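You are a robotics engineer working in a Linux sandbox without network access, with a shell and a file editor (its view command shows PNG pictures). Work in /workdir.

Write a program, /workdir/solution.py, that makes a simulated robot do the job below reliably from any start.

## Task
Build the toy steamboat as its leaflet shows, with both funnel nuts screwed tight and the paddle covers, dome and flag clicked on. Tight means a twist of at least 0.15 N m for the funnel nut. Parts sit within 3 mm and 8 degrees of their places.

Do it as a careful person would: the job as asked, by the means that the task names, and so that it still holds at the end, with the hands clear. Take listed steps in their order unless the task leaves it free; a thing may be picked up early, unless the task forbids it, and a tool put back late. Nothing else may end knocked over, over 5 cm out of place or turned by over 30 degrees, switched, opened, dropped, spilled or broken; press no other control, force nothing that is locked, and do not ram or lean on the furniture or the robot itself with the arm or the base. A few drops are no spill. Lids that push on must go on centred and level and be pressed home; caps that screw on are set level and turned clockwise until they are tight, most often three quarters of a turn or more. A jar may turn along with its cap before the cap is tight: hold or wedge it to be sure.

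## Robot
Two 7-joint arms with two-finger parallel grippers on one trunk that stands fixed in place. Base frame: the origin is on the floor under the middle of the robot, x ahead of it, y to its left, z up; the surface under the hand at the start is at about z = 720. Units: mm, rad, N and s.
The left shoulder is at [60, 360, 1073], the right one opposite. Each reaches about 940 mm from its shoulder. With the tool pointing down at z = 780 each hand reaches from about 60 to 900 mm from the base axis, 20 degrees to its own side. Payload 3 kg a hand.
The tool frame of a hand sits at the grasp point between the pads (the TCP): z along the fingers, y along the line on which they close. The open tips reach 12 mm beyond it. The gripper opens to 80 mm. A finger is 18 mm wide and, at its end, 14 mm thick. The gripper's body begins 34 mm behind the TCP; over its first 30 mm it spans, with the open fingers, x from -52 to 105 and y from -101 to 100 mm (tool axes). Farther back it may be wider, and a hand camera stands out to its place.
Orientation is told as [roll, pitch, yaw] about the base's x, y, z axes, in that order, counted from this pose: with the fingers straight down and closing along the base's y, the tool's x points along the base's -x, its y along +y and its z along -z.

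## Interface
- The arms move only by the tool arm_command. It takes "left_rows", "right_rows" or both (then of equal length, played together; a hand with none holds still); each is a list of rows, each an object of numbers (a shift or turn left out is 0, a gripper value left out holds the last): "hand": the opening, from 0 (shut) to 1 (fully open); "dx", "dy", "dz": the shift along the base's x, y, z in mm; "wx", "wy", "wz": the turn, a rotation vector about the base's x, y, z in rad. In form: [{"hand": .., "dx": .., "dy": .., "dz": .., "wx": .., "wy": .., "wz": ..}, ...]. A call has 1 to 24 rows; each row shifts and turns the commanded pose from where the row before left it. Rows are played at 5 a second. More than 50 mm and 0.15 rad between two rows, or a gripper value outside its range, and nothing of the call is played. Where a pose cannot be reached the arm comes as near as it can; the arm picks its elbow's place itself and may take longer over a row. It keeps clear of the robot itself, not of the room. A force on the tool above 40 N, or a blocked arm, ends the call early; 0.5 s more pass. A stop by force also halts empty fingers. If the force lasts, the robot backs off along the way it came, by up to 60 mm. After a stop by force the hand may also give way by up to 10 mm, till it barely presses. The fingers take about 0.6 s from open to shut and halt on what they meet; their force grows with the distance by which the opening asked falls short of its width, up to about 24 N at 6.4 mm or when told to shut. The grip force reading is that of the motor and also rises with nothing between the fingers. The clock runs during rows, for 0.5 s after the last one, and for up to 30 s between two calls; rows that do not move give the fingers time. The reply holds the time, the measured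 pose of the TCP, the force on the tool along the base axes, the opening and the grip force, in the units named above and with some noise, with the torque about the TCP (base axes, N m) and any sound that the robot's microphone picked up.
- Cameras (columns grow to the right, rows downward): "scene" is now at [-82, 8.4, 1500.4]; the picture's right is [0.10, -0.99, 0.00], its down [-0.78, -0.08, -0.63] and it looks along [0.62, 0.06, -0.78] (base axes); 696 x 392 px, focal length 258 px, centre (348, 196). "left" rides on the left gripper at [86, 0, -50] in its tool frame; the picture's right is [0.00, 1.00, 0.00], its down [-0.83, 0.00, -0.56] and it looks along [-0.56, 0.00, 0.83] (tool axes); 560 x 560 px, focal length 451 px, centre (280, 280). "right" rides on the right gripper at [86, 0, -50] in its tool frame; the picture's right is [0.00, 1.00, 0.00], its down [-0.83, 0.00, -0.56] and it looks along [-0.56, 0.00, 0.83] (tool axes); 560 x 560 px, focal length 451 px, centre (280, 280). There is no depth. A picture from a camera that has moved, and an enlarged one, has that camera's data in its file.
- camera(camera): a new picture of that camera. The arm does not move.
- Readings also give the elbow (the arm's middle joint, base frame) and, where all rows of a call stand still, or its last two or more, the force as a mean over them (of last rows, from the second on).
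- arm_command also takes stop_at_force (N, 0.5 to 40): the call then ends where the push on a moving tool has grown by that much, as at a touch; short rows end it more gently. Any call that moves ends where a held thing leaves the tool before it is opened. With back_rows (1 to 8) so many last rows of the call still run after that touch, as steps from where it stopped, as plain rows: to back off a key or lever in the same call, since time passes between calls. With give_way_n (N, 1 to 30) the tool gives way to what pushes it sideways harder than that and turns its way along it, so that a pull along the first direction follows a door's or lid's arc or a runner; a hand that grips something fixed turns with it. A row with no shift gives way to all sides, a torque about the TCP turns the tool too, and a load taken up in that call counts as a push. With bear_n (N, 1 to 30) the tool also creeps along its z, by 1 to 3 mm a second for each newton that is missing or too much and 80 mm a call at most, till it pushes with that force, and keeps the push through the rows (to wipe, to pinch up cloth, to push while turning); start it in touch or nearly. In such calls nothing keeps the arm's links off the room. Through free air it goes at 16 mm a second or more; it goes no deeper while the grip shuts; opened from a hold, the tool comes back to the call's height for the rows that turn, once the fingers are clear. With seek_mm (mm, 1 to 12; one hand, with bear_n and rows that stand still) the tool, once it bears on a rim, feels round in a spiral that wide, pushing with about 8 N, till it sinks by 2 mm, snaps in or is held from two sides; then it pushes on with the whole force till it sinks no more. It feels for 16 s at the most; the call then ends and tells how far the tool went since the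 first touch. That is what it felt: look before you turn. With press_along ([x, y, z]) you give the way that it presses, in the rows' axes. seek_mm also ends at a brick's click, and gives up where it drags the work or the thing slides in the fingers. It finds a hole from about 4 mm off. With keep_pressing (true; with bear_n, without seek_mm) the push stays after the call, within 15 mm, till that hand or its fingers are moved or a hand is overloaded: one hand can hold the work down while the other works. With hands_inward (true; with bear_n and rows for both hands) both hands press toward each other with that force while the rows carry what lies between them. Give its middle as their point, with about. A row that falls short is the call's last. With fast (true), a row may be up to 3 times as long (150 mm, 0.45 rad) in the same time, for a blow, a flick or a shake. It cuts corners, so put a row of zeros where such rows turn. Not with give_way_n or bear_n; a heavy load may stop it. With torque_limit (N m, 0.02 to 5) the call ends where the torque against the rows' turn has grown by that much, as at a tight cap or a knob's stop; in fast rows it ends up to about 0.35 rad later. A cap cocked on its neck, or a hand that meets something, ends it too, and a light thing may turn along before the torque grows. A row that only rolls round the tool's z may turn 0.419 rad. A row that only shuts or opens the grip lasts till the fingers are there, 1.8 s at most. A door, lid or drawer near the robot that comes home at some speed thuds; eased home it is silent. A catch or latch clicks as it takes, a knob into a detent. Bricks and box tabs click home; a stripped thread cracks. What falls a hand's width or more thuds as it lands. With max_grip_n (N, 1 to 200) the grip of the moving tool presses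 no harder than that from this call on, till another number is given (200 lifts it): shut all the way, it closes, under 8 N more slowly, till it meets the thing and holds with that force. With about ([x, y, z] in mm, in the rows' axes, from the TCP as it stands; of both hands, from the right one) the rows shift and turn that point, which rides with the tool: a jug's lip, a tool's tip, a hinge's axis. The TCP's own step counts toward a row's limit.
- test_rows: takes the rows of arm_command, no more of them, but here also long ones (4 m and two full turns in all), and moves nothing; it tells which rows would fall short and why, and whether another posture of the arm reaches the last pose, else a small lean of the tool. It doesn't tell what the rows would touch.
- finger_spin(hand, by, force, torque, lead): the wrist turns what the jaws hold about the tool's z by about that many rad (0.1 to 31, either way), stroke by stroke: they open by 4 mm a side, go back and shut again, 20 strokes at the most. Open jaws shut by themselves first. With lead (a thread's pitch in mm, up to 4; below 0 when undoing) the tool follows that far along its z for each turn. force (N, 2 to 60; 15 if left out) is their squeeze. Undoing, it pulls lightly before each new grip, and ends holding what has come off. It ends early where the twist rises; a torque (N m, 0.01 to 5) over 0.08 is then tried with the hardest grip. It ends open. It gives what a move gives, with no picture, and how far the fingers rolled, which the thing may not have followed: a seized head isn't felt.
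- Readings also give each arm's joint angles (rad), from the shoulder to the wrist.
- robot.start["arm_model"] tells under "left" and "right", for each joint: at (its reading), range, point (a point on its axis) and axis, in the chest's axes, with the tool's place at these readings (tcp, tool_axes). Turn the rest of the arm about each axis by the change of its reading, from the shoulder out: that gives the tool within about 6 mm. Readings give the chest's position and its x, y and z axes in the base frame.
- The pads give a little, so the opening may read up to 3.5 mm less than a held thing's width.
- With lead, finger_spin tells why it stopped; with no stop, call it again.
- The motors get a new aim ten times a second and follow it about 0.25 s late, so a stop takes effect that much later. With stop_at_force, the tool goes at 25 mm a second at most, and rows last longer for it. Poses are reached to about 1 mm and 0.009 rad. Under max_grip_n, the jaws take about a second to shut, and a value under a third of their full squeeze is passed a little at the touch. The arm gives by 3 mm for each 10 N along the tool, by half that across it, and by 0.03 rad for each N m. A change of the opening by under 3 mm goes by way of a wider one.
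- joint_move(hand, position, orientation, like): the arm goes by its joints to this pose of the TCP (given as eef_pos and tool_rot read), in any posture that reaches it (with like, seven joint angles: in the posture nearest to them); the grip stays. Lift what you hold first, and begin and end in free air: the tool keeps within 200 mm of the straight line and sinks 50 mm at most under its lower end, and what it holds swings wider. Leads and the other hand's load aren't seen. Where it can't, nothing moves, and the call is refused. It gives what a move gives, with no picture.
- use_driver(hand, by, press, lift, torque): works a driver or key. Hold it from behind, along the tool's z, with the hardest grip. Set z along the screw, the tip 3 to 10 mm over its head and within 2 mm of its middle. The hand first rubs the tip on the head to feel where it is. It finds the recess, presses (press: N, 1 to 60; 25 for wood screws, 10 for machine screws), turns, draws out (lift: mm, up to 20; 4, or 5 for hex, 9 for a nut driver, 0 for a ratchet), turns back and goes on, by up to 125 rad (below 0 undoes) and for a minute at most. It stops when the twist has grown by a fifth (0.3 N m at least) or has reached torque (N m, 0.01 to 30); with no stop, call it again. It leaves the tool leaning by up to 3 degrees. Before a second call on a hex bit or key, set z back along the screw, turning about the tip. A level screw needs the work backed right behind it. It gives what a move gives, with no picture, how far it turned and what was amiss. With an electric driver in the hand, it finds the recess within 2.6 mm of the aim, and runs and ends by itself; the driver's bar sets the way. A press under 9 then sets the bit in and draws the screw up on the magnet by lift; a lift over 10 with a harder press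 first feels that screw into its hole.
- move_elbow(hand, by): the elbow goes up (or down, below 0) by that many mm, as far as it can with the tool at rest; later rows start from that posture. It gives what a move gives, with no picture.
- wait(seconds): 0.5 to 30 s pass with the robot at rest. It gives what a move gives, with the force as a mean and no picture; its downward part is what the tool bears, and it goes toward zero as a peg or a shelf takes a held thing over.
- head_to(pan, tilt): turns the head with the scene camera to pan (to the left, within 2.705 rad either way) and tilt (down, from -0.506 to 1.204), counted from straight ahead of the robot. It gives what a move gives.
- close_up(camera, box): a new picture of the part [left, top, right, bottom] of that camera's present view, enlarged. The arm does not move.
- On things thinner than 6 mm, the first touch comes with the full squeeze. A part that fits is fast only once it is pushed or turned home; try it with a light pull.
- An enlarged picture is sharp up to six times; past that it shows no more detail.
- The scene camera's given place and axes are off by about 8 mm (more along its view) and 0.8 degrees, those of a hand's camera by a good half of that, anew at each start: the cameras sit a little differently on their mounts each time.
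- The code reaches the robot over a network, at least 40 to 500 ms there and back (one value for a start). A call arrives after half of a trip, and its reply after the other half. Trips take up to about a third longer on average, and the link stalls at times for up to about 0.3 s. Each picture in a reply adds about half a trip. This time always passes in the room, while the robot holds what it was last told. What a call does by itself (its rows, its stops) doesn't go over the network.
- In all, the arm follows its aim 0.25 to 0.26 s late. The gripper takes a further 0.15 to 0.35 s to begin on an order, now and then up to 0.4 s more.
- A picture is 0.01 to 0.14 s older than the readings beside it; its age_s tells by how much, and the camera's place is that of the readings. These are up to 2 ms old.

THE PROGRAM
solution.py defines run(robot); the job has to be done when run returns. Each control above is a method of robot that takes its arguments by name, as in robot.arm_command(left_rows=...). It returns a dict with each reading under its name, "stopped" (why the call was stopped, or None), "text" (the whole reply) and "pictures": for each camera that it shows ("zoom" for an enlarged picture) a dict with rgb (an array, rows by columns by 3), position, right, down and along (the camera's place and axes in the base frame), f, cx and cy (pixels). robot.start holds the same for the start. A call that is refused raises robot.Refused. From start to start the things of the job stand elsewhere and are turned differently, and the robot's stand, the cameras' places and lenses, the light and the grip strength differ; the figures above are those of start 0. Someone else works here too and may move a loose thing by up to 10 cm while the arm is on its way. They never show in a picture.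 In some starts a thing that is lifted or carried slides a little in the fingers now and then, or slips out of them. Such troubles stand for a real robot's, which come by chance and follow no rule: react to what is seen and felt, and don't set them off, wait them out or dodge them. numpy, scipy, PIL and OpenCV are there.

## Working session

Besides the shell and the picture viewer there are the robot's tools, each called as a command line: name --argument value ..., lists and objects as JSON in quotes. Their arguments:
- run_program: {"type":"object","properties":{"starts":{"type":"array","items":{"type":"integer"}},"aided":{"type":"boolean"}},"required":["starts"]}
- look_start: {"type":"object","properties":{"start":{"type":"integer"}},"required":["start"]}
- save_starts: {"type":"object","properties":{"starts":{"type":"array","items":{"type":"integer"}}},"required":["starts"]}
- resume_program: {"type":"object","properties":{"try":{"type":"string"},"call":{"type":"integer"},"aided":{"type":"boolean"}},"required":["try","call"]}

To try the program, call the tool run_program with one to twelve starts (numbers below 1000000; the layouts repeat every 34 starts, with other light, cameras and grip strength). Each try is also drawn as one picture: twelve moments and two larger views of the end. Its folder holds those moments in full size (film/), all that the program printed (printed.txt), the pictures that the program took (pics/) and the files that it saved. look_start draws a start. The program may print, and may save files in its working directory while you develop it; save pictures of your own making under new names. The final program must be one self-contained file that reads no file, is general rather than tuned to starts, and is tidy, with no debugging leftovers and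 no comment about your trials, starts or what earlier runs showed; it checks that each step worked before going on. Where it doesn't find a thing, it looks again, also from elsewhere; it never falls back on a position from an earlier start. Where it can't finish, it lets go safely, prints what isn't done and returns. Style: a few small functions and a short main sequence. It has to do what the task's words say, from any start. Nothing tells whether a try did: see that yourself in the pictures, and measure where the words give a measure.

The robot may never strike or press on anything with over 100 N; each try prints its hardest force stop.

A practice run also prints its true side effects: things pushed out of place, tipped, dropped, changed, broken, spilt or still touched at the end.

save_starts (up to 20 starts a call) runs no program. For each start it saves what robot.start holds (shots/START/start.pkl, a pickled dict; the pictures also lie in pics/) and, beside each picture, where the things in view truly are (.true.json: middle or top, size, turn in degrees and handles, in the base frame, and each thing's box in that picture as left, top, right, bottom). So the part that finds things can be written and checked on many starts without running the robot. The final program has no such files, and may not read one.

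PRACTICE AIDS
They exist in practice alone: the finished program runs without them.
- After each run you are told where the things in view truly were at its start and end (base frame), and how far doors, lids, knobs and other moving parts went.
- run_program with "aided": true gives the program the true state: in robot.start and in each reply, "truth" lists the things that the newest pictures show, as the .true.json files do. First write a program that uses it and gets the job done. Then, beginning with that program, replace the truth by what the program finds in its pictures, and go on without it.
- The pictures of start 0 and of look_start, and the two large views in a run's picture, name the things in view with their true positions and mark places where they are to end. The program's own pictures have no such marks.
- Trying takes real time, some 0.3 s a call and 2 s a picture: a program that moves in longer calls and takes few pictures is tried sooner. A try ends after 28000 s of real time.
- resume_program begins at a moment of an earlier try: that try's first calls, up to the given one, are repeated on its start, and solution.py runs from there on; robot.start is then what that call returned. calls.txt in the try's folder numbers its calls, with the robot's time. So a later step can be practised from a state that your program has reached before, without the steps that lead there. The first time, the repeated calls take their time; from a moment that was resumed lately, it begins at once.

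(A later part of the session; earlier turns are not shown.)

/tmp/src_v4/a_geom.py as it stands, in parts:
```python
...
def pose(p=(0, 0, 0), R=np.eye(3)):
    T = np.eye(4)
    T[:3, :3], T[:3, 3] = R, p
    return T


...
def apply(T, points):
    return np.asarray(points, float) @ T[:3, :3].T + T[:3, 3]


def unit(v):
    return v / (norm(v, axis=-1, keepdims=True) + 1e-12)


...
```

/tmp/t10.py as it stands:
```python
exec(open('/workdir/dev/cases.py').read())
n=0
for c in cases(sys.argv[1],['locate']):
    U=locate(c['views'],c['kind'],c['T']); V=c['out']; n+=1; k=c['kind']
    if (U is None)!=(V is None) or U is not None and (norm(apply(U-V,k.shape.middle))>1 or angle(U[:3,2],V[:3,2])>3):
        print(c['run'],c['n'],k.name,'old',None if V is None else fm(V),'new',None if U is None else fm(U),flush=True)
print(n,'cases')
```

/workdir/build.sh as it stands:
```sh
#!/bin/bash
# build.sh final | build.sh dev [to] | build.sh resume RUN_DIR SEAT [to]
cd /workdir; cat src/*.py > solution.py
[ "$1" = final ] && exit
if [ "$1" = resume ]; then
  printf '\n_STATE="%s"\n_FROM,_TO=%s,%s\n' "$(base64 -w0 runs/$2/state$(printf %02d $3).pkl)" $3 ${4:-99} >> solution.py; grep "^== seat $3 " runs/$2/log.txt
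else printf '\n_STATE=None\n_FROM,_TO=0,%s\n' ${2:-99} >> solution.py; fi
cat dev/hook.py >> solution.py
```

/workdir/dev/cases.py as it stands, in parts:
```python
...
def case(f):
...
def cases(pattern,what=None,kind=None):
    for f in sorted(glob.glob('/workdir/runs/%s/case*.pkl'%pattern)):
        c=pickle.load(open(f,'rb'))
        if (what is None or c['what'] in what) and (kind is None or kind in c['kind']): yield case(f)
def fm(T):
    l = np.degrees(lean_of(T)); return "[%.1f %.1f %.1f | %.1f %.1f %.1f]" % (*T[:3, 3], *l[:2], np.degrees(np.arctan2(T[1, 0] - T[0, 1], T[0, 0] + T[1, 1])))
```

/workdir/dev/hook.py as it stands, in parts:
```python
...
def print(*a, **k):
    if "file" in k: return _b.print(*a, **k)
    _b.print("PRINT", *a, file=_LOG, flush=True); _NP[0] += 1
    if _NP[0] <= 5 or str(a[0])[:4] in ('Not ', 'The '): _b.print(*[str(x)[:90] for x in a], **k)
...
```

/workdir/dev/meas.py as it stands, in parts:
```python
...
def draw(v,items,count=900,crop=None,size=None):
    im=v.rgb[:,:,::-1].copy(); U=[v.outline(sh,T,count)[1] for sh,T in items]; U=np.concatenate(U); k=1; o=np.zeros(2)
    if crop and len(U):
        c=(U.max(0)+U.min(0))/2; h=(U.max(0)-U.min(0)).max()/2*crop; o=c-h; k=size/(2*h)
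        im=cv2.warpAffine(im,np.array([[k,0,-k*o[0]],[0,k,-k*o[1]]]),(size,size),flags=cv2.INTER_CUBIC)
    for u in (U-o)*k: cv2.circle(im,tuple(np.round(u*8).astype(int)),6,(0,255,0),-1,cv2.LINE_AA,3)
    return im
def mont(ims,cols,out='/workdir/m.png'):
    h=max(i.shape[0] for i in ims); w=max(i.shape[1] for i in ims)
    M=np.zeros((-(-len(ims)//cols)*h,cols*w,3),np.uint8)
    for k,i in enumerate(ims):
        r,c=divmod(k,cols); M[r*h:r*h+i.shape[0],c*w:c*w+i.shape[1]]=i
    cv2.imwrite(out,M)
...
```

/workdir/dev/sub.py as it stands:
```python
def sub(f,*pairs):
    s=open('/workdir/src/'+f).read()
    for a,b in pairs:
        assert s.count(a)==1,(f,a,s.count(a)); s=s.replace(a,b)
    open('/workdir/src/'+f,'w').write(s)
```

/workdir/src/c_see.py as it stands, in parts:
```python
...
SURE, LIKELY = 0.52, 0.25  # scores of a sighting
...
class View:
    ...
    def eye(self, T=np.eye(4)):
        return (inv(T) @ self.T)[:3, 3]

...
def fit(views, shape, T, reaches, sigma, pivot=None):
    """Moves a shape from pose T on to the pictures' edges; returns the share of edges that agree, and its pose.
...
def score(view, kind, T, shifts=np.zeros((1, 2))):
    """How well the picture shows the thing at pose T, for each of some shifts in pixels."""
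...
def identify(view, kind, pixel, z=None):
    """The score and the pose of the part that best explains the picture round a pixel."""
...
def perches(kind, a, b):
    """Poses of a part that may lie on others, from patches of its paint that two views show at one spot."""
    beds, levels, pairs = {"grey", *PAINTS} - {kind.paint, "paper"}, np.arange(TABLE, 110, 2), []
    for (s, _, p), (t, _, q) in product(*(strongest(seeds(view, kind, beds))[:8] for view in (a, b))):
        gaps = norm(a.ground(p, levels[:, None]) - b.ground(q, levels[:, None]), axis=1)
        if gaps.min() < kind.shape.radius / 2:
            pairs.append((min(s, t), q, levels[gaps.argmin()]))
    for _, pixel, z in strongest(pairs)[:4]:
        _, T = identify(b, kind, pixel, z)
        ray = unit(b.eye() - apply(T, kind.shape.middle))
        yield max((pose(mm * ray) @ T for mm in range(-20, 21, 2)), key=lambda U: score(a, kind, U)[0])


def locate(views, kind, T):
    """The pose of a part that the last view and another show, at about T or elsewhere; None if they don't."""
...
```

```bash
cd /workdir; cat src/d_arm.py; cat dev/hook.py
```

```text
# ---------------------------------------------------------------- the arms

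class Trouble(Exception):
    """A step has not worked."""


FINGER = Shape(box(-9.5, 9.5, 0, 14, -12.5, 5, "hand"), box(-10.5, 10.5, 0, 25, 5, 35, "hand"))
CAMERA_IN_HAND = shift(-86, 0, 50) @ turn("y", -34.2)  # its -z is the line of sight
ROOM = 5  # by how much the open jaws are wider than a part, at least
GIVE = 0.5  # mm by which the hand yields to a newton


def hand_pose(reply, side):
    return pose(reply[side + "_eef_pos"], Rotation.from_euler("xyz", reply[side + "_tool_rot"]).as_matrix())


class Arm:
    """One arm with its hand and camera. Poses are those of the hand, in the hull's frame."""

    def __init__(self, robot, side, frame):
        self.robot, self.side, self.sign = robot, side, 1 if side == "left" else -1
        self.camera, self.shoulder = Camera(robot, side, frame), np.array([60, 360 * self.sign, 1073])
        self.sight, self.refused, self.heard = 1.0, [], ""
        self.note(robot.start)

    def note(self, reply):
        """Takes in the readings. They, and the aim that the motors were last given, are in the base frame."""
        self.reading, self.opening = hand_pose(reply, self.side), reply[self.side + "_opening"]
        self.wound = np.abs(reply[self.side + "_joint angles"])[[2, 4]].max() > 0.9
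        force = np.array(reply[self.side + "_force"])
        self.pressing = norm(force) > 3.5
        self.aim = pose(-GIVE * force * self.pressing) @ self.reading
        self.heard += reply.get("heard") or ""
        return reply["stopped"]

    @property
    def T(self):
        return inv(self.camera.frame) @ self.reading

    @property
    def parking(self):
        return inv(self.camera.frame) @ shift(380, 600 * self.sign, 1080) @ turn("z", -20 * self.sign)

    @property
    def home(self):
        return shift(-150 * self.sign, -130, 220) @ turn("z", 90 - 45 * self.sign)

    def fingers(self, width=0):
        return [(FINGER, self.T @ turn("z", a) @ shift(y=max(self.opening, width) / 2)) for a in (0, 180)]

    def yaw(self, T):
        """For a pose in the base frame: the yaw in the middle of the wrist's range, and the twist from there."""
        x, y, _ = T[:3, 3] + 200 * T[:3, 2] - self.shoulder
        middle = np.arctan2(y, x) - self.sign * np.pi / 4
        return middle, (np.arctan2(T[1, 0] - T[0, 1], T[0, 0] + T[1, 1]) - middle + np.pi) % (2 * np.pi) - np.pi

    def strain(self, T):
        """How awkward a pose is for this arm; infinite where it is out of reach."""
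        lean = angle(UP, T[:3, 2])
        if lean > 66 or abs(T[2, 1]) > 0.45 or any(norm((T - U) * [40, 40, 40, 1]) < 12 for U in self.refused):
            return np.inf
        T = self.camera.frame @ T
        twist, change = abs(np.degrees(self.yaw(T)[1])), angle(T[:3, 0], self.reading[:3, 0])
        way = self.shoulder - apply(T, 207 * UP)
        reach = norm(way - 88 * unit(way - T[:3, 2] * (way @ T[:3, 2])))
        if twist > 160 or not 225 < reach < 715:
            return np.inf
        return (twist / 150) ** 4 + lean / 60 + max(0, 300 - reach, reach - 620) / 50 + min(change, 20) / 80

    def path(self, poses, mm, radians):
        """The poses with steps between them, turning the way that the wrist can go."""
        stops = [np.r_[T[:3, 3], lean_of(T)[:2], sum(self.yaw(T))] for T in self.camera.frame @ poses]
        path = [poses[0]]
        for a, b in zip(stops, stops[1:]):
            count = int(max(norm((b - a)[:3]) / mm, (norm((b - a)[3:5]) + abs(b - a)[5]) / radians)) + 1
            for p in np.linspace(a, b, count + 1)[1:]:
                path.append(inv(self.camera.frame) @ nudge(np.r_[p[:5], 0]) @ turn("z", np.degrees(p[5])))
        return path

    def rows(self, poses, mm, radians):
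        path = self.camera.frame @ self.path([inv(self.camera.frame) @ self.aim, *poses], mm, radians)
        steps = [np.r_[B[:3, 3] - A[:3, 3], step_of(B @ inv(A))[3:]] for A, B in zip(path, path[1:])]
        return [dict(zip(("dx", "dy", "dz", "wx", "wy", "wz"), step.tolist())) for step in steps]

    def reaches(self, *poses):
        reply = self.robot.test_rows(**{self.side + "_rows": self.rows(poses, 600, 1.5)})
        return self.side + " hand would fall short" not in reply

    def manages(self, *stages):
        """Whether the arm gets through these lists of poses; if not, it refuses the end of the first that fails."""
        if self.reaches(*chain(*stages)):
            return True
        self.refused += [stage[-1] for k, stage in enumerate(stages, 1) if not self.reaches(*chain(*stages[:k]))][:1]
        return False

    def command(self, rows, goal=None, **options):
        """Plays rows that lead to a goal; returns why they were stopped, if they were."""
        for k in range(0, len(rows), 24):
            if stopped := self.note(self.robot.arm_command(**{self.side + "_rows": rows[k:k + 24]}, **options)):
                return stopped
        # A single arrival is off by chance; only a part of its error is worth making up for.
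        if goal is not None and (self.pressing or apart(goal, self.T) < 3):
            self.aim = self.camera.frame @ goal @ nudge(0.35 * step_of(inv(goal) @ self.T) * (not self.pressing))

    def move(self, *poses, opening=None):
        rows = self.rows(poses, 45, 0.14)
        if opening is not None:
            rows[0]["hand"] = min(opening / 80, 1)
        stopped = self.command(rows + [{}], poses[-1])
        if not stopped and apart(self.T, poses[-1]) > 6:  # It may still be on its way.
            stopped = self.command([{}] * 3, poses[-1])
        if stopped or apart(self.T, poses[-1]) > 8:
            raise Trouble(f"the {self.side} arm did not arrive: {stopped or 'it fell short'}")

    def swing(self, T):
        """Goes by the joints to a pose high over the table, ending with the elbow up."""
        T = self.camera.frame @ T
        x, y, _ = T[:3, 3] - self.shoulder
        self.note(self.robot.joint_move(hand=self.side, position=T[:3, 3].tolist(),
                                        orientation=Rotation.from_matrix(T[:3, :3]).as_euler("xyz").tolist(),
                                        like=[float(-self.sign * np.arctan2(y, x)), 0, 0, 2.3, 0, 1, -0.8]))

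    def ease(self):
        """Stops pressing."""
        if self.pressing:
            self.command(self.rows([self.T], 4, 0.05) + [{}], self.T)

    def feel(self, T, force, mm=4):
        """Goes gently to a pose, or till it touches something; returns whether it did."""
        touched = bool(self.command(self.rows([T], mm, 0.05), T, stop_at_force=force)) or self.pressing
        self.ease()
        return touched

    def centre(self, T):
        """Goes gently to a pose, and tries again while it is off sideways; returns whether it touched something."""
        for _ in range(5):
            if self.feel(T, 5):
                return True
            if norm((self.T - T)[:2, 3]) < 0.55:
                break
        return False

    def seek(self):
        """Feels round for the hole under what the hand holds."""
        self.command([{}] * 3, bear_n=8, seek_mm=3, press_along=[0, 0, -1])
        self.ease()

    def grip(self, opening):
        self.command([{"hand": min(opening / 80, 1)}, {}, {}], inv(self.camera.frame) @ self.aim)

    def screw(self):
        """Turns what the jaws hold clockwise for a while; returns whether it has come tight."""
        stopped = self.note(self.robot.finger_spin(hand=self.side, by=25, force=20, torque=0.25, lead=1.8))
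        return "torque" in (stopped or "")




# ================================================================ DEV HOOK (not part of the final program)
import pickle as _pk, time as _tm, traceback as _tb, os as _os, sys as _sy
np.set_printoptions(suppress=True, precision=1, linewidth=200)
import builtins as _b
def print(*a, **k):
    if "file" in k: return _b.print(*a, **k)
    _b.print("PRINT", *a, file=_LOG, flush=True); _NP[0] += 1
    if _NP[0] <= 5 or str(a[0])[:4] in ('Not ', 'The '): _b.print(*[str(x)[:90] for x in a], **k)
_LOG, _IMS, _N, _NP = open("log.txt", "w"), [], [0], [0]
def _p(*a):
    print(*a, file=_LOG, flush=True)
def _f(T):
    l = np.degrees(lean_of(T)); return "[%.1f %.1f %.1f | %.1f %.1f %.0f]" % (*T[:3, 3], *l[:2], np.degrees(np.arctan2(T[1, 0] - T[0, 1], T[0, 0] + T[1, 1])))
def _draw(views, shape, T, text, size=200):
    ims = []
    for v in views:
        im = np.ascontiguousarray(v.rgb[:, :, ::-1]); U = v.outline(shape, T, 120)[1]
        C = v.pixel(apply(T, shape.corners)); c = (C.max(0) + C.min(0)) / 2; h = min((C.max(0) - C.min(0)).max() * .7, 330); o = c - h; k = size / (2 * h)
        im = cv2.warpAffine(im, np.array([[k, 0, -k * o[0]], [0, k, -k * o[1]]]), (size, size), flags=cv2.INTER_AREA)
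        for u in (U - o) * k: cv2.circle(im, tuple(np.round(u * 8).astype(int)), 5, (0, 255, 0), -1, cv2.LINE_AA, 3)
        t = "%d %s" % (len(_IMS), text)
        cv2.putText(im, t, (2, 12), 0, .42, (0, 0, 0), 3); cv2.putText(im, t, (2, 12), 0, .42, (0, 255, 255), 1); ims.append(im)
    _IMS.append(0); cv2.imwrite("o%03d.jpg" % (len(_IMS) - 1), np.hstack(ims)); return "img %d" % (len(_IMS) - 1)
_SH = {id(k.shape): k.name for k in SEARCH_ORDER + [LEAFLET, HULL]}; _SH[id(FINGER)] = "finger"; _SH[id(PLATE)] = "plate"; _SH[id(HOLDERS)] = "holders"
def _case(what, views, **k):
    vs = [dict(png=cv2.imencode(".png", v.rgb)[1], told=v.told, f=v.told_f, centre=v.centre, cam=(v.camera.frame, v.camera.mount, v.camera.lens, v.camera.tint, v.camera.offset),
               blockers=[(_SH[id(s)], T) for s, T in v.blockers]) for v in views]
    _pk.dump(dict(what=what, views=vs, **k), open("case%03d.pkl" % len(_IMS), "wb"))
_DROP, _DROPPED, _RNG = [False], set(), np.random.default_rng()
class _Spy:
    def __init__(s, robot): s.r = robot; s.start = robot.start; s.Refused = robot.Refused; s.job = None
    def __getattr__(s, name):
        def call(**kw):
            drop = False
            if _DROP[0] and name == "arm_command" and len(kw) == 1 and s.job.held and _sy._getframe(4).f_code.co_name == "hover" and s.job.held.kind.name not in _DROPPED and s.job.held.kind.name not in globals().get("_SPARE", ()):
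                key = next(iter(kw)); rows = kw[key]
                if globals().get("_LATE") and len(rows) < 19:
                    _DROPPED.add(s.job.held.kind.name); drop = True; rows = [{k: v for k, v in r.items() if k != "hand"} for r in rows]
                    k = max(0, len(rows) - 1 - int(_RNG.integers(0, 4))); rows[k]["hand"] = min((s.job.width + 14) / 80, 1); _p("TEST DROP", s.job.held.kind.name, "row", k + 1, "of", len(rows))
                    kw = {key: rows + [{}, {}, {}, {"hand": 0}, {}, {}]}
                elif len(rows) > 6:
                    _DROPPED.add(s.job.held.kind.name); drop = True
                    rows = [{k: v for k, v in r.items() if k != "hand"} for r in rows[:5]] + [{}, {}, {"hand": 0}, {}, {}]
                    rows[1]["hand"] = min((s.job.width + 14) / 80, 1); kw = {key: rows}; _p("TEST DROP", s.job.held.kind.name)
            r = getattr(s.r, name)(**kw); _N[0] += 1
            if drop: r = dict(r, stopped="test drop")
            if name in ("camera", "close_up", "head_to"):
                if r.get("heard"): _p("   HEARD", r["heard"])
                return r
            if name == "test_rows":
                for k in r:
                    if "fall short" in k: _p("   #%d test_rows" % _N[0], k, str(r[k])[:140])
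                return r
            side = kw.get("hand") or ("left" if "left_rows" in kw else "right")
            arm = [a for a in s.job.arms if a.side == side][0]; T = inv(arm.camera.frame) @ hand_pose(r, side)
            opts = " ".join("%s=%s" % (k[:4], v) for k, v in kw.items() if not k.endswith("_rows") and k not in ("hand", "press_along", "position", "orientation", "like"))
            if name == "joint_move" or name == "arm_command" and len(kw[side + "_rows"]) > 6: opts += " q" + str(np.array(r[side + "_joint angles"]))
            extra = {k: v for k, v in r.items() if "mean force" not in k and k not in s.start and k not in ("pictures", "truth") and "joints allow" not in k and "arm_model" != k and not k.startswith("stopped")}
            held = " part " + _f(T @ inv(s.job.grasp)) if s.job.held else " " + _f(T)
            st = (r["stopped"] or "").replace("the force on the tool changed by as much as was asked; the commanded pose now lies on the row's line, as far along as the tool got", "TOUCH").replace("stopped in row", "row")
            _p("   #%d %.0fs %s %s%s F%s o%.1f" % (_N[0], r["time_s"], side[0], name if name != "arm_command" else len(kw[side + "_rows"]), held, np.array(r[side + "_force"]) @ arm.camera.frame[:3, :3], r[side + "_opening"]),
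               opts, st[:140], extra or "")
            return r
        return call
def _sup(vs, kind, T): return "sup %.2f sc %s" % (fit(vs, kind.shape, T, (.5,), [.1] * 3 + [.001] * 3)[0], " ".join("%.2f" % score(v, kind, T)[0] for v in vs))
_locate, _grasp_seen, _inspect, _collect, _calibrate = locate, grasp_seen, Table.inspect, Table.collect, Table.calibrate
def locate(views, kind, T):
    U = _locate(views, kind, T); _case("locate", views, kind=kind.name, T=T, out=U); V = T if U is None else U
    _p(" refit", kind.name, "LOST" if U is None else "", _f(V), "moved", norm(apply(T - V, kind.shape.middle)).round(1), _sup(views, kind, V), _draw(views, kind.shape, V, "see " + kind.name)); return U
def grasp_seen(view, kind, hand, grasp):
    g = _grasp_seen(view, kind, hand, grasp); T = hand @ inv(g); _case("grasp", [view], kind=kind.name, hand=hand, grasp=grasp, out=g)
    _p(" in hand", kind.name, "slip", _f(inv(g) @ grasp), _sup([view], kind, T), _draw([view], kind.shape, T, "held")); return g
def _new_inspect(self, views, part, seat):
    T0 = part.T
    try: _inspect(self, views, part, seat)
    finally:
        end = self.at(seat); self.block(views, part); _case("inspect", views, kind=part.kind.name, T=T0, end=end)
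        s, U = pin_down(views, part.kind.shape, end)
        _p(" INSPECT", part.kind.name, "OK" if part.seat else "BAD " + _f(part.T), "off", apply(U - end, part.kind.shape.middle), "astray %.2f" % astray(part.kind, U, end), _sup(views, part.kind, U), _draw(views, part.kind.shape, U if part.seat else part.T, "set"))
_follow, _plan = Table.follow_hull, Job.plan
def _new_follow(self, views):
    _follow(self, views); T = self.hull.T; _p(" hull %.1f %.1f %.1f %.2f" % (*T[:3, 3], np.degrees(np.arctan2(T[1, 0], T[0, 0]))))
def _new_plan(self, part, seat, *gone):
    t = _tm.process_time(); p = _plan(self, part, seat, *gone)
    _p(" plan", part.kind.name, "seat" if seat else "aside", [g.kind.name for g in gone] or "", "%s take %s put %s w%.0f" % (p.arm.side, _f(p.take), _f(p.put), p.width) if p else "NONE", "%.1fs" % (_tm.process_time() - t)); return p
Table.follow_hull, Job.plan = _new_follow, _new_plan
def _new_collect(self, views):
    _collect(self, views); _case("collect", views, kind="hull"); _IMS.append(0)
    _p("survey %d:" % (len(_IMS) - 1), "; ".join("%s %d %d t%d" % (p.kind.name.split()[-1] if "buoy" not in p.kind.name else p.kind.name[:6], *p.middle[:2], angle(p.T[:3, 2], UP)) for p in self.parts if not p.seat), "MISSING", [k.name for k in SEARCH_ORDER if self.missing(k)])
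def _new_calibrate(self, arm):
    _calibrate(self, arm); c = arm.camera; _p("leaflet", _f(self.leaflet), "calib", arm.side, "%.2f" % arm.sight, _f(c.frame), step_of(c.mount)[:3], "%.4f" % c.lens, c.tint.round(2).tolist())
Table.inspect, Table.collect, Table.calibrate = _new_inspect, _new_collect, _new_calibrate
def _state(job):
    cam = lambda c: (c.frame, c.mount, c.lens, c.tint, c.offset)
    return dict(head=cam(job.head), arms=[(cam(a.camera), a.sight) for a in job.arms], leaflet=job.leaflet, hull=job.hull.T, busy=job.busy and job.busy.side,
                parts=[(p.kind.name, p.T, p.seat and SEATS.index(p.seat)) for p in job.parts])
def _load(job, st):
    job.head.frame, job.head.mount, job.head.lens, job.head.tint, job.head.offset = st["head"]
    for a, (c, q) in zip(job.arms, st["arms"]):
        a.camera.frame, a.camera.mount, a.camera.lens, a.camera.tint, a.camera.offset = c; a.sight = q
        if a.side == st["busy"]: job.busy = a
    job.leaflet = st["leaflet"]; job.hull.T = st.get("hull", np.eye(4))
    job.parts = [Part([k for k in SEARCH_ORDER if k.name == n][0], T, None if s is None or s is False else SEATS[s]) for n, T, s in st["parts"]]
_init, _place, _run = Job.__init__, Job.place, run
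def _new_init(self, robot):
    _init(self, robot); robot.job = self
def _new_place(self, seat):
    k = SEATS.index(seat)
    if k < _FROM or k >= _TO or _ONLY and k not in _ONLY: return True
    _p("== seat", k, seat.kind.name, "after call", _N[0], "cpu %.0f" % _tm.process_time()); _pk.dump(_state(self), open("state%02d.pkl" % k, "wb"))
    ok = _place(self, seat)
    if not ok: _p("FAILED seat", k); _b.print("FAILED", k); _FAILED.append(k)
    return ok or len(_FAILED) < 4
_FAILED, _ONLY, _review = [], [], Job.review
Job.review = lambda self: True if _FAILED or _ONLY or _FROM or _TO < 19 else _review(self)
Job.__init__, Job.place = _new_init, _new_place
_DRAGS, _approach = set(), Job.approach
def _new_approach(self, part, seat):
    plan = _approach(self, part, seat)
    if part.kind.name in _DRAGS:
        _DRAGS.remove(part.kind.name); _p("TEST DRAG", part.kind.name, part.middle); self.drag(part); _p("  dragged to", part.middle); plan = _approach(self, part, seat)
    return plan
Job.approach = _new_approach
def run(robot):
    global _FROM, _TO
    _DRAGS.update(globals().get("_DRAG", {}).get(robot.start["right_eef_pos"][0], ()))
    _ONLY.extend(globals().get("_SPANS", {}).get(robot.start["right_eef_pos"][0], ()))
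    _DROP[0] = robot.start["right_eef_pos"][0] in globals().get("_TORTURE", ())
    if _STATE:
        import base64
        Table.find_hull = lambda self: _load(self, _pk.loads(base64.b64decode(_STATE)))
        Table.calibrate = lambda self, arm: None
        real = Table.survey
        def once(self): Table.survey = real
        Table.survey = once
    try:
        _run(_Spy(robot))
    except Exception:
        _p(_tb.format_exc()); _b.print(_tb.format_exc()[-150:])
    _p("end cpu %.0f" % _tm.process_time())
```

```bash
cd /workdir; export OMP_NUM_THREADS=1; ./build.sh dev; (TROUBLE=slide,drop,move timeout 550 python dev/mock.py 3 > /tmp/mock3.out 2>&1 &) ; timeout 560 python /tmp/t10.py '022_*' > /tmp/t10.out 2>&1; tail -15 /tmp/t10.out; tail -25 /tmp/mock3.out
```

```text
022_start1 54 flag old [231.5 -96.5 -28.1 | -35.7 95.9 48.0] new [252.0 -89.8 -28.4 | 28.0 -85.5 -59.7]
022_start16 65 mast old None new [-47.9 -45.9 46.5 | 10.2 -2.4 0.3]
205 cases
```

```bash
cd /workdir; export OMP_NUM_THREADS=1; cat /tmp/mock3.out; ls /tmp/mock3 | head -3; grep -E "^==|PRINT|FAILED|Error" /tmp/mock3/log.txt | tail -40; cat /tmp/t10.py; cat dev/cases.py
```

```text
case000.pkl
case001.pkl
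case002.pkl
== seat 0 ballast after call 48 cpu 11
== seat 1 paddle wheel after call 76 cpu 15
== seat 2 paddle wheel after call 104 cpu 17
== seat 3 paddle cover after call 129 cpu 20
== seat 4 paddle cover after call 155 cpu 22
== seat 5 cabin after call 181 cpu 25
== seat 6 roof after call 207 cpu 29
== seat 7 funnel after call 235 cpu 33
== seat 8 funnel after call 260 cpu 36
== seat 9 funnel nut after call 288 cpu 39
PRINT the funnel nut sits askew in the fingers
== seat 10 funnel nut after call 350 cpu 47
== seat 11 wheelhouse after call 379 cpu 50
== seat 12 duck after call 410 cpu 54
== seat 13 mast after call 436 cpu 57
== seat 14 dome after call 464 cpu 59
== seat 15 flag after call 490 cpu 62
== seat 16 orange lifebuoy after call 519 cpu 65
PRINT the left arm did not arrive: the held thing left the tool
PRINT the orange lifebuoy slipped out of the fingers
exec(open('/workdir/dev/cases.py').read())
n=0
for c in cases(sys.argv[1],['locate']):
    U=locate(c['views'],c['kind'],c['T']); V=c['out']; n+=1; k=c['kind']
    if (U is None)!=(V is None) or U is not None and (norm(apply(U-V,k.shape.middle))>1 or angle(U[:3,2],V[:3,2])>3):
        print(c['run'],c['n'],k.name,'old',None if V is None else fm(V),'new',None if U is None else fm(U),flush=True)
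print(n,'cases')
exec(open('/workdir/dev/lib.py').read())
KINDS={k.name:k for k in SEARCH_ORDER+[LEAFLET,HULL]}
def case(f):
    c=pickle.load(open(f,'rb')); vs=[]
    for d in c['views']:
        v=View.__new__(View); cam=Camera(None,'x',None); cam.frame,cam.mount,cam.lens,cam.tint,cam.offset=d['cam']
        v.camera,v.told,v.told_f,v.centre=cam,d['told'],d['f'],d['centre']; v.rgb=cv2.imdecode(d['png'],1); v.size=np.array(v.rgb.shape[1::-1]); v.maps={}
        v.blockers=[]
        for n,T in d['blockers']:
            if n=='fixtures': v.blockers+=[(HULL.shape,T),(PLATE,T),(HOLDERS,T)]
            else: v.blockers.append((dict(finger=FINGER,plate=PLATE,holders=HOLDERS).get(n) or KINDS[n].shape,T))
        vs.append(v)
    c['views']=vs; c['kind']=KINDS[c['kind']]; c['n']=int(f[-7:-4]); c['run']=f.split('/')[-2]; return c
def cases(pattern,what=None,kind=None):
    for f in sorted(glob.glob('/workdir/runs/%s/case*.pkl'%pattern)):
        c=pickle.load(open(f,'rb'))
        if (what is None or c['what'] in what) and (kind is None or kind in c['kind']): yield case(f)
def fm(T):
    l = np.degrees(lean_of(T)); return "[%.1f %.1f %.1f | %.1f %.1f %.1f]" % (*T[:3, 3], *l[:2], np.degrees(np.arctan2(T[1, 0] - T[0, 1], T[0, 0] + T[1, 1])))
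```

```bash
cd /workdir; export OMP_NUM_THREADS=1; pgrep -af mock; tail -12 /tmp/mock3/log.txt | cut -c1-200; cat dev/lib.py | head -40
```

```text
2291 timeout 550 python dev/mock.py 3
 hull 0.0 -0.1 -0.0 -0.14
   #606 652s r 4 part [-82.0 0.1 39.0 | -0.0 -0.0 -150] F[0. 0. 0.] o34.2 stop=5  
   #607 655s r 13 part [-82.0 0.1 11.2 | -0.0 -0.0 -150] F[0. 0. 0.] o34.2 stop=5 q[0. 0. 0. 0. 0. 0. 0.] force 
   #608 656s r 3 [-82.3 -0.0 26.5 | 4.3 -7.5 -150] F[0. 0. 0.] o40.2   
   #609 658s r 7 [-84.9 -1.5 46.3 | 4.3 -7.5 -150] F[0. 0. 0.] o40.2 stop=6 q[0. 0. 1. 0. 0. 0. 0.]  
   #610 659s r 2 [-88.8 -3.8 76.0 | 4.3 -7.5 -150] F[0. 0. 0.] o40.2   
   #613 662s r 11 [-24.5 0.1 109.4 | 0.0 20.8 180] F[0. 0. 0.] o40.2  q[0. 0. 0. 0. 0. 0. 0.]  
 hull -0.1 -0.0 -0.0 -0.07
 INSPECT white lifebuoy OK off [ 0.1 -0.1  0.1] astray 0.05 sup 0.73 sc 0.89 0.00 img 63
== seat 18 purple lifebuoy after call 614 cpu 81
 plan purple lifebuoy seat  right take [401.7 -63.0 -30.5 | 0.3 -0.1 135] put [-82.1 0.1 35.5 | 0.0 -0.0 150] w35 0.2s
   #617 665s r 15 [426.5 -62.9 31.3 | 0.0 20.8 -180] F[0. 0. 0.] o51.2  q[0. 0. 1. 0. 0. 0. 0.]  
import glob,pickle,sys,json,time
exec(''.join(open(f).read() for f in sorted(glob.glob('/workdir/src/*.py'))))
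np.set_printoptions(suppress=True,precision=2,linewidth=200)
def draw(v,items,count=900,crop=None,size=None,col=(0,255,0),text=None):
    im=v.rgb[:,:,::-1].copy(); U=[v.outline(sh,T,count)[1] for sh,T in items]; U=np.concatenate(U+[np.zeros((0,2))]); k=1; o=np.zeros(2)
    if crop and len(U):
        c=(U.max(0)+U.min(0))/2; h=(U.max(0)-U.min(0)).max()/2*crop; o=c-h; k=size/(2*h)
        im=cv2.warpAffine(im,np.array([[k,0,-k*o[0]],[0,k,-k*o[1]]]),(size,size),flags=cv2.INTER_CUBIC)
    for u in (U-o)*k: cv2.circle(im,tuple(np.round(u*8).astype(int)),5,col,-1,cv2.LINE_AA,3)
    if text: cv2.putText(im,text,(2,11),0,.4,(0,0,0),3); cv2.putText(im,text,(2,11),0,.4,(0,255,255),1)
    return im
def mont(ims,cols,out='/workdir/m.png',scale=1):
    h=max(i.shape[0] for i in ims); w=max(i.shape[1] for i in ims)
    M=np.zeros((-(-len(ims)//cols)*h,cols*w,3),np.uint8)
    for k,i in enumerate(ims):
        r,c=divmod(k,cols); M[r*h:r*h+i.shape[0],c*w:c*w+i.shape[1]]=i
    cv2.imwrite(out,M if scale==1 else cv2.resize(M,None,fx=scale,fy=scale,interpolation=cv2.INTER_AREA))
RUNS=sorted(glob.glob('/workdir/runs/010_*'))+sorted(glob.glob('/workdir/runs/008_*'))
I4=np.eye(4)
def gfit(build,x,views,reaches=(3,1.5,.8,.5),count=500):
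    x=np.array(x,float)
    for reach in reaches:
        sh,T=build(x); rows=[]; P=[build(x+e*1e-2) for e in np.eye(len(x))]
        for v in views:
            pts,uv,ac=v.outline(sh,T,count)
            if len(pts)<5: continue
            a,b=sh.ends[:,0],sh.ends[:,1]; w=b-a
            t=np.clip(((pts[:,None]-a)*w).sum(2)/(w*w).sum(1),0,1); d=norm(a+t[...,None]*w-pts[:,None],axis=2); k=d.argmin(1); t=t[np.arange(len(k)),k][:,None]
            base=v.pixel(apply(T,a[k]+t*w[k]))
            J=np.stack([((v.pixel(apply(T2,s2.ends[k,0]*(1-t)+t*s2.ends[k,1]))-base)*ac).sum(1)/1e-2 for s2,T2 in P],1)
            rows.append(v.evidence(J,apply(T,pts),uv,ac,reach))
        st,q=align(rows,reach,np.zeros(len(x)),np.full(len(x),10.)); x+=st
    return x,q
def scene(run,tags=('tile',)):
    L=pickle.load(open(run+'/log.pkl','rb')); cam=Camera(None,'scene',None)
    cam.frame,cam.mount,cam.lens,cam.tint=pickle.load(open('/tmp/scenecal.pkl','rb'))[run]
    return cam,[View(cam,l['pic']) for l in L[:-1] if l['tag'] in tags],L[-1]
def loadpic(f):
    j=json.load(open(f[:-4]+'.json')); j['rgb']=cv2.imread(f)[:,:,::-1].copy(); return j
```

```bash
cd /workdir; export OMP_NUM_THREADS=1; sleep 15; cat /tmp/mock3.out | tail -8; cat > /tmp/v1.py <<'E'
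exec(open('/workdir/dev/cases.py').read())
ims=[]
for f in ['/workdir/runs/022_start16/case065.pkl','/workdir/runs/022_start1/case054.pkl']:
    c=case(f); U=locate(c['views'],c['kind'],c['T']); print(fm(c['T']), fm(U))
    for v in c['views']:
        print([round(x,2) for x in (fit([v], c['kind'].shape, U, [0.5], [0.1] * 3 + [0.001] * 3)[0], score(v,c['kind'],U)[0])])
        ims.append(draw(v,[(c['kind'].shape,U)],count=200))
mont(ims,3,scale=0.7)
E
python /tmp/v1.py
```

```text
the funnel nut sits askew in the fingers
the left arm did not arrive: the held thing left the tool
the orange lifebuoy slipped out of the fingers
The steamboat is built.
mock: 88s real, 712s sim; not seated: []
[-68.6 -78.6 5.9 | -0.3 90.0 83.9] [-47.9 -45.9 46.5 | 10.2 -2.4 0.3]
[np.float64(0.18), np.float64(0.0)]
[np.float64(0.37), np.float64(0.0)]
[np.float64(0.29), np.float64(0.01)]
[218.1 -104.6 -35.0 | 0.0 0.0 -66.6] [252.0 -89.8 -28.4 | 28.0 -85.5 -59.7]
[np.float64(0.55), np.float64(0.85)]
[np.float64(0.66), np.float64(0.83)]
```

View /workdir/m.png

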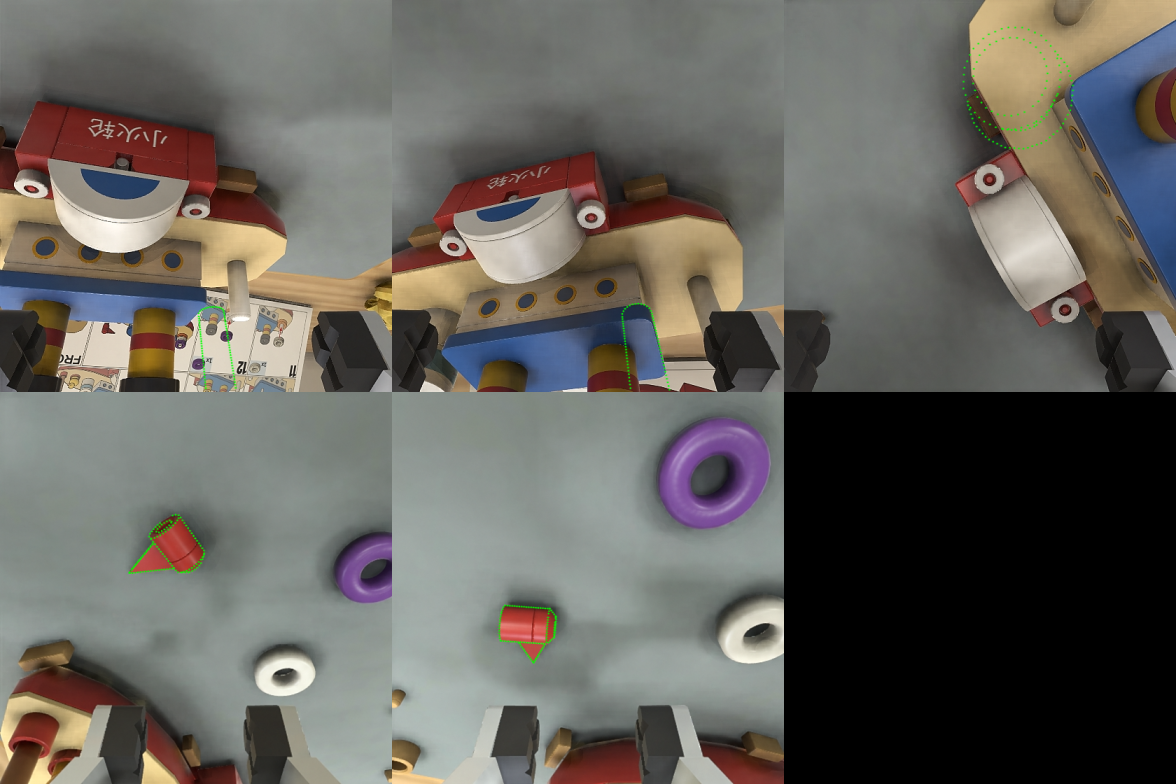

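```bash
cd /workdir; export OMP_NUM_THREADS=1; python - <<'E'
exec(open('dev/sub.py').read())
sub('src/c_see.py',("""        _, T = identify(b, kind, pixel, z)
        ray = unit(b.eye() - apply(T, kind.shape.middle))
        yield max((pose(mm * ray) @ T for mm in range(-20, 21, 2)), key=lambda U: score(a, kind, U)[0])
""","""        looks, T = identify(b, kind, pixel, z)
        ray = unit(b.eye() - apply(T, kind.shape.middle))
        if looks > LIKELY / 2:
            yield max((pose(mm * ray) @ T for mm in range(-20, 21, 2)), key=lambda U: score(a, kind, U)[0])
"""))
E
(python /tmp/t10.py '022_*' > /tmp/t10.out 2>&1 &); python /tmp/t10.py '02[01]_*'; sleep 5; cat /tmp/t10.out
```

```text
020_start1 13 cabin old [15.6 -161.1 -38.6 | -61.9 -4.6 -173.7] new [16.1 -151.0 -8.1 | -177.4 -30.2 14.9]
020_start1 16 cabin old [16.0 -161.7 -39.4 | -63.7 -5.0 -175.0] new [16.1 -150.9 -8.1 | -179.2 16.6 -15.0]
020_start1 40 cabin old None new [2.1 1.3 34.4 | -179.3 -15.7 10.5]
020_start13 56 white lifebuoy old [-81.1 0.7 0.8 | 0.5 -11.6 -1.1] new [-81.9 0.6 0.6 | 0.0 -0.0 -85.2]
021_start11 30 funnel nut old None new [90.5 -48.6 -47.0 | 4.1 79.9 88.7]
334 cases
022_start1 54 flag old [231.5 -96.5 -28.1 | -35.7 95.9 48.0] new [252.0 -89.8 -28.4 | 28.0 -85.5 -59.7]
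022_start16 65 mast old None new [-47.9 -45.9 46.5 | 10.2 -2.4 0.3]
205 casesTraceback (most recent call last):
  File "<stdin>", line 2, in <module>
  File "<string>", line 2, in sub
FileNotFoundError: [Errno 2] No such file or directory: '/workdir/src/src/c_see.py'
```

```bash
cd /workdir; cat src/e_plan.py; sed -n 95,176p src/b_kit.py
```

```text
# ---------------------------------------------------------------- planning grasps and paths

PITCHES = [0] + [sign * a for a in (12, 25, 40, 52, 64, 77, 90, 116, 132, 150) for sign in (1, -1)]


def hand_boxes(opening):
    """The half of the hand on its +y side, as the low and the high corners of boxes."""
    w = opening / 2
    boxes = np.array([(-9, w, -12, 9, w + 14, 4), (-9, w, 4, 9, w + 17, 9), (-9, w, 9, 9, w + 20.5, 15),
                      (-10, w, 15, 10, w + 25, 35), (-20, 0, 34.5, 20, 100, 105), (20, 0, 44.5, 54, 17, 105),
                      (-107, 0, 49, -73, 14, 95), (-77, 0, 69, -20, 6, 95), (-50, 0, 105, 50, 100, 300)])
    return boxes[:, :3], boxes[:, 3:]


def gap(T, opening, cloud):
    """How near the hand at pose T comes to the points, up to 20 mm."""
    low, high = hand_boxes(opening)
    points = apply(inv(T), cloud).astype(np.float32)
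    points[:, 1] = abs(points[:, 1])
    points = points[((points > low.min(0) - 20) & (points < high.max(0) + 20)).all(1)][:, None]
    return norm(np.maximum(np.maximum(low - points, points - high), 0), axis=2).min(initial=20)


def near(cloud, T):
    return cloud[(norm(cloud[:, :2] - T[:2, 3], axis=1) < 190) & (cloud[:, 2] > T[2, 3] - 30)]


def clearance(points):
    """How near the points come to the floor."""
    return (points[:, 2] - floor_under(points)).min(initial=100)


def height(T, opening):
    """How near the hand at pose T comes to the floor."""
    low, high = hand_boxes(opening)
    corners = np.concatenate([np.where(pick, low, high) for pick in product((0, 1), (0, 1), [1])])
    return clearance(apply(T, np.r_[corners, corners * [1, -1, 1]]))


@cache
def grasps(kind):
    """The hand's poses in the part's frame, as (cost, pose, width), the best first."""
    found = []
    for rank, (pinch, width) in enumerate(kind.pinches):
        for pitch, yaw in product(PITCHES, (0, 180) if kind.spins == 1 else [0]):
            grasp = pinch @ turn("z", yaw) @ turn("y", pitch) @ shift(z=8)
            if (abs(pitch) <= 90 or not kind.flips) and gap(grasp, width + ROOM + 2, kind.shape.cloud) > 2:
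                found.append((0.3 * rank + abs(pitch) / 20, grasp, width))
    return sorted(found, key=lambda grasp: grasp[0])


def twins(kind, T):
    """The poses in which a part would look as it does at T, apart from flips."""
    if kind.spins:
        return [T @ turn("z", a) for a in range(0, 360, 360 // kind.spins)]
    x, y, _ = T[2, :3] if abs(T[2, 2]) < 0.999 else T[0, :3]
    return [T @ turn("z", np.degrees(np.arctan2(y, x)) + a) for a in range(0, 360, 15)]


def astray(kind, T, seat):
    """How far a part at pose T is from its pose in the seat, as a share of what is let pass."""
    tilt, spin = (angle(T[:3, k], seat[:3, k]) for k in (2, 0))
    degrees = max(min(tilt, 180 - tilt) if kind.flips else tilt, (0, spin, min(spin, 180 - spin))[kind.spins])
    return max(norm(apply(T - seat, kind.shape.middle)) / 2.7, degrees / 6.5)


def best_hold(arm, grasp, width, poses, cloud, slide, limit=np.inf):
    """Of a part's poses the one where the hand has the most ease and room: (cost, part's pose, hand's rise)."""
    best, opening = (limit, None, 0), width + ROOM
    for strain, T in sorted(((arm.strain(T @ grasp), T) for T in poses), key=lambda s: s[0]):
        for rise in np.arange(slide, -1, -1) if strain + 0.15 < best[0] else ():
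            hand = shift(z=rise) @ T @ grasp
            if height(hand, opening) < 1 or (room := gap(hand, opening, cloud)) < 0.7:
                break
            cost = strain + rise / 4 + 1.5 / room
            if cost < best[0] and gap(hand @ shift(z=25), opening, cloud) > 0.7:
                best = cost, T, rise
    return best if best[1] is not None else (np.inf, None, 0)


def free_spots(arms, kind, cloud):
    """Some level places that both arms reach, well apart and with the most room round them for such a part."""
    radius = norm(kind.shape.corners[:, :2], axis=1).max() + 8
    spots = np.array(list(product(range(-380, 441, 20), range(-210, 31, 20), [0])), float)
    floors = [floor_under(spots + corner) for corner in product((-radius, radius), (-radius, radius), [0])]
    spots[:, 2] = floors[0]
    reach = np.max([norm((apply(arm.camera.frame, spots) - arm.shoulder)[:, :2], axis=1) for arm in arms], 0)
    room, room_above = (cKDTree(cloud[cloud[:, 2] > z, :2]).query(spots[:, :2])[0] for z in (TABLE + 10, -10))
    suitable = (np.ptp(floors, axis=0) == 0) & (spots[:, 2] <= BOARD) & (reach < 780) & (room > radius)
    cost, chosen = reach / 20 - np.minimum(room, radius + 50) - np.minimum(room_above, 130) / 2, []
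    for spot in spots[suitable][np.argsort(cost[suitable])]:
        if all(norm(spot - other) > 70 for other in chosen):
            chosen.append(spot)
    return chosen[:5]


def best_rest(arm, kind, grasp, width, spots, cloud, limit=np.inf):
    """Where to stand a part that is held so, as nearly as it will sit in its seat: (cost, part's pose)."""
    wanted = angle(UP, next(seat for seat in SEATS if seat.kind is kind).T[:3, 2])
    leans = np.arange(-64, 65)
    attitudes = [pose(R=(turn("y", lean) @ inv(grasp))[:3, :3]) for lean in leans]
    tilts = np.array([abs(angle(UP, A[:3, 2]) - wanted) for A in attitudes]) + abs(leans) / 100
    for k in sorted(range(tilts.argmin() % 6, len(tilts), 6), key=lambda k: tilts[k]):
        corners = apply(attitudes[k], kind.shape.corners)
        standing = pose(-np.r_[corners.mean(0)[:2], corners[:, 2].min()]) @ attitudes[k]
        poses = [pose(spot) @ turn("z", a) @ standing for spot in spots for a in range(0, 360, 30)]
        cost, T, _ = best_hold(arm, grasp, width, poses, cloud, 0, limit - tilts[k] / 6)
        if T is not None:
            return cost + tilts[k] / 6, T
    return np.inf, None


def way_out(points, cloud):
    """The level shift that takes these points farthest from the cloud, and rather toward the middle of the board."""
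    tree, middle = cKDTree(cloud), np.array([30, -130, 0]) - points.mean(0)

    def room(way):
        gaps = sum(min(tree.query(points + share * way)[0].min(), 20) for share in (0.25, 0.5, 1))
        return gaps + 5 * unit(way) @ unit(middle) + 3 * min(0, clearance(points + way))

    return max((apply(turn("z", a), [45, 0, 0]) for a in range(0, 360, 20)), key=room)


def jaws(T, width, cloud):
    """How wide to open round a part: as wide as there is room for."""
    room = {more: min(gap(T, width + more, cloud), 4 * height(T, width + more), 4) for more in (16, 12, 8, ROOM)}
    return width + max(room, key=room.get)


def viewpoint(point, distance, yaw, tilt):
    """The hand's pose that turns its camera to a point, from this far and tilted so far from straight down."""
    return pose(point) @ turn("yz", (-tilt, yaw)) @ shift(z=distance) @ inv(CAMERA_IN_HAND)


def raised(T, z):
    return shift(z=max(0, z - T[2, 3])) @ T


def lookout(arm, point, opening, cloud, other=None, tilts=(34, 55)):
    """A free pose from which the hand's camera sees a point from near, and from another side than from `other`."""
    def sight(T):
        return unit((T @ CAMERA_IN_HAND)[:3, 3] - point)

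    def cost(T):
        turning = 0 if other is None else angle(T[:3, 0], other[:3, 0])
        return min(arm.strain(T), 50) + T[2, 3] / 60 + turning / 100

    poses = [viewpoint(point, *how) for how in product((150, 190, 250), range(0, 360, 15), tilts)]
    poses = sorted((T for T in poses if other is None or angle(sight(T), sight(other)) > 29), key=cost)
    return next((T for T in poses if min(gap(T, opening, cloud), height(T, opening)) > 14), poses[0])


def route(arm, goal, opening, cloud, load):
    """The lowest way to the goal that keeps the hand, and the points that it carries, clear of the cloud."""
    start, tree = arm.T, cKDTree(cloud)

    def clear(T):
        carried = apply(T, load)
        return (height(T, opening) > 12 and clearance(carried) > 10 and gap(T, opening, cloud) > 12
                and np.isinf(tree.query(carried, distance_upper_bound=10)[0]).all())

    for a, b in sorted(product(range(0, 301, 30), repeat=2), key=lambda z: sum(z) + max(z) / 9):
        way = [raised(start, a), raised(goal, b)]
        if min(a - start[2, 3], b - goal[2, 3]) > -30 and all(map(clear, arm.path(way, 20, 0.15)[1:-1])):
            return way + [goal]
    return [raised(start, 300), raised(goal, 300), goal]


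CABIN = Kind("cabin", "white", slab_shape(50, 26, 2, 27.5, "white", hollow=24.5), pinches(52, 22, 14, 25) +
             [(shift(x, 0, z), 52) for z in (23, 10) for x in (-15, 15, -30, 30)], spins=2)
ROOF = Kind("roof", "blue", slab_shape(53.75, 27.85, 5.7, 7.8, "blue"),
            [(shift(x, 0, 5.2), 55.7) for x in (0, -20, 20)], spins=2, flips=True, homes=[shift(35.5, -217, -27.5)])
HOUSE = Kind("wheelhouse", "white", Shape(lathe(
    [(0, 20), (7.8, 20), (7.8, 0), (19, 0), (19, 26), (19, 35.5), (19, 42), (6, 42), (6, 47), (5, 48), (0, 48)],
    ["white"] * 4 + ["teal"] + ["white"] * 5)), pinches(38, 30, 35, 22))
COVER = Kind("paddle cover", "white", cover_shape(),
             pinches(31, 9, 14, 18) + [(shift(0, y, 6) @ turn("z", 90), 59) for y in (-13, 13)], spins=2)
WHEEL = Kind("paddle wheel", "green", Shape(
    *[lathe([(0, -z), (r, -z), (r, z), (0, z)], "green", sides=32) for r, z in ((23, 8), (23.02, 6.3))],
    lathe([(0, -14), (2.5, -14), (2.5, 14), (0, 14)], "steel", sides=10)),
    [(shift(y=14) @ inv(ON_EDGE), 16), (np.eye(4), 46)], flips=True,
    homes=[shift(x, y, -5.4) @ ON_EDGE for x, y in WHEEL_STANDS])
DOME = Kind("dome", "blue", Shape(lathe(
    [(0, 7), (6.3, 7), (6.3, 0), (21.8, 0), (21.8, 9)] +
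    [(20.8 * np.cos(a), 9 + 9 * np.sin(a)) for a in np.radians([0, 20, 38, 55, 72, 90])], "blue", sides=32)),
    pinches(43.6, 5.5))
FUNNEL = Kind("funnel", "yellow", Shape(lathe(
    [(4.55, 0), (11.9, 0), (11.9, 12.5), (11.9, 20), (11.9, 33.3), (6, 33.3), (4.55, 31.8), (4.55, 0)],
    ["yellow", "yellow", "red"] + ["yellow"] * 4)), pinches(23.8, 20, 25, 14), flips=True)
DUCK = Kind("duck", "yellow", Shape(
    lathe([(0, 0), (10.8, 0), (10.8, 10), (0, 10)], "yellow"), ball((-1, 0, 18), (15, 12.6, 11), "yellow"),
    ball((5, 0, 33), (8.8, 8.8, 8.8), "yellow"), ball((14.3, 0, 32), (5.2, 4.7, 1.9), "orange", 10)),
    pinches(25.2, 14, 18) + pinches(26.5, 17, azimuths=(30, -30)) + pinches(29.3, 17, azimuths=(60, -60, 90)), spins=1)
NUT = Kind("funnel nut", "black", Shape(ring(0, 0, 14.8, 4.3, 0, 14, "black")), pinches(29.6, 6.5), flips=True)
BUOYS = [Kind(paint + " lifebuoy", paint, buoy_shape(paint), pinches(35.2, 5.5), flips=True)
         for paint in ("orange", "white", "purple")]
FLAG = Kind("flag", "red", Shape(
    lathe([(0, 12), (4.1, 12), (4.1, 0), (7.9, 0), (7.9, 20), (4.7, 23), (0, 23)], "red", sides=16),
    moved(prism([(-31.7, 12.3), (-6, 3.2), (-6, 21)], -0.75, 0.75, "red"), ON_EDGE)),
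    pinches(15.8, 8, 14, azimuths=(0, 20, -20)) + [(turn("z", a) @ shift(3.5, 0, 11), 15.8) for a in (63, -63)] +
    [(shift(-11.9, 0, 12) @ turn("z", 90), 39.6)] + [(shift(z=11.5) @ turn("x", a), 23) for a in (90, -90)], spins=1)
MAST = Kind("mast", "brown", Shape(lathe(
    [(0, 0), (5.85, 0), (5.85, 66), (3.8, 66), (3.8, 77), (2.8, 78), (0, 78)], "brown", sides=16)),
    pinches(11.7, 48, 56, 60), homes=[shift(286, 52, BOARD)])
BALLAST = Kind("ballast", "steel", Shape(lathe([(0, 0), (13.5, 0), (13.5, 21.1), (12.6, 22), (0, 22)], "steel")),
               pinches(27, 20.5, 12), flips=True)
# The plainest things come first, so that they are not taken for later ones.
SEARCH_ORDER = [CABIN, ROOF, HOUSE, COVER, WHEEL, DOME, FUNNEL, DUCK, NUT, MAST, *BUOYS, FLAG, BALLAST]


@dataclass(eq=False)
class Seat:
    """Where a part belongs. It meets its mate `lead` mm higher, and may be let go up to `slide` mm higher."""
    kind: Kind
    T: np.ndarray
    lead: float
    slide: float = 0
    fastening: str = ""


# In the leaflet's order.
SEATS = [Seat(BALLAST, shift(), 5.5, slide=12),
         *[Seat(WHEEL, shift(0, y, -5.8) @ ON_EDGE, 30, slide=4) for y in (66, -66)],
         *[Seat(COVER, shift(0, y), 19, fastening="click") for y in (66, -66)],
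         Seat(CABIN, shift(), 82, slide=20),
         Seat(ROOF, shift(z=27.5), 54.5, slide=10),
         *[Seat(FUNNEL, shift(x, 0, 35.3), 46.7, slide=10) for x in (-29, 29)],
         *[Seat(NUT, shift(x, 0, 68.6), 13.4, fastening="screw") for x in (-29, 29)],
         Seat(HOUSE, shift(83), 20, slide=8),
         Seat(DUCK, shift(132), 5.5),
         Seat(MAST, shift(173), 13.6),
         Seat(DOME, shift(83, 0, 42), 6, fastening="click"),
         Seat(FLAG, shift(173, 0, 66), 12, fastening="click"),
         *[Seat(buoy, shift(-82, 0, 11 * k), 36 - 11 * k, slide=28 - 11 * k) for k, buoy in enumerate(BUOYS)]]

# Hue and its spread in degrees, then the ranges of saturation and of brightness.
PAINTS = dict(yellow=(42, 7, 0.62, 1, 0.25, 2), orange=(22, 6, 0.62, 1, 0.3, 2), brown=(23, 6, 0.52, 0.8, 0.12, 0.52),
              red=(2, 13, 0.48, 1, 0.12, 2), green=(135, 30, 0.3, 1, 0.05, 2), blue=(220, 10, 0.3, 1, 0.15, 2),
              teal=(200, 12, 0.2, 1, 0.15, 2), purple=(282, 22, 0.28, 1, 0.1, 2), black=(0, 180, 0, 0.45, 0, 0.39),
              white=(0, 180, 0, 0.17, 0.72, 2), paper=(0, 180, 0, 0.2, 0.6, 2), steel=(0, 180, 0, 0.2, 0.25, 2),
              deck=(38, 9, 0.22, 0.42, 0.72, 2))


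def floor_under(points):
    z = np.full(len(points), TABLE)
    for x0, x1, y0, y1, level in FLOORS:
        z[(points[:, 0] > x0) & (points[:, 0] < x1) & (points[:, 1] > y0) & (points[:, 1] < y1)] = level
    return z
```

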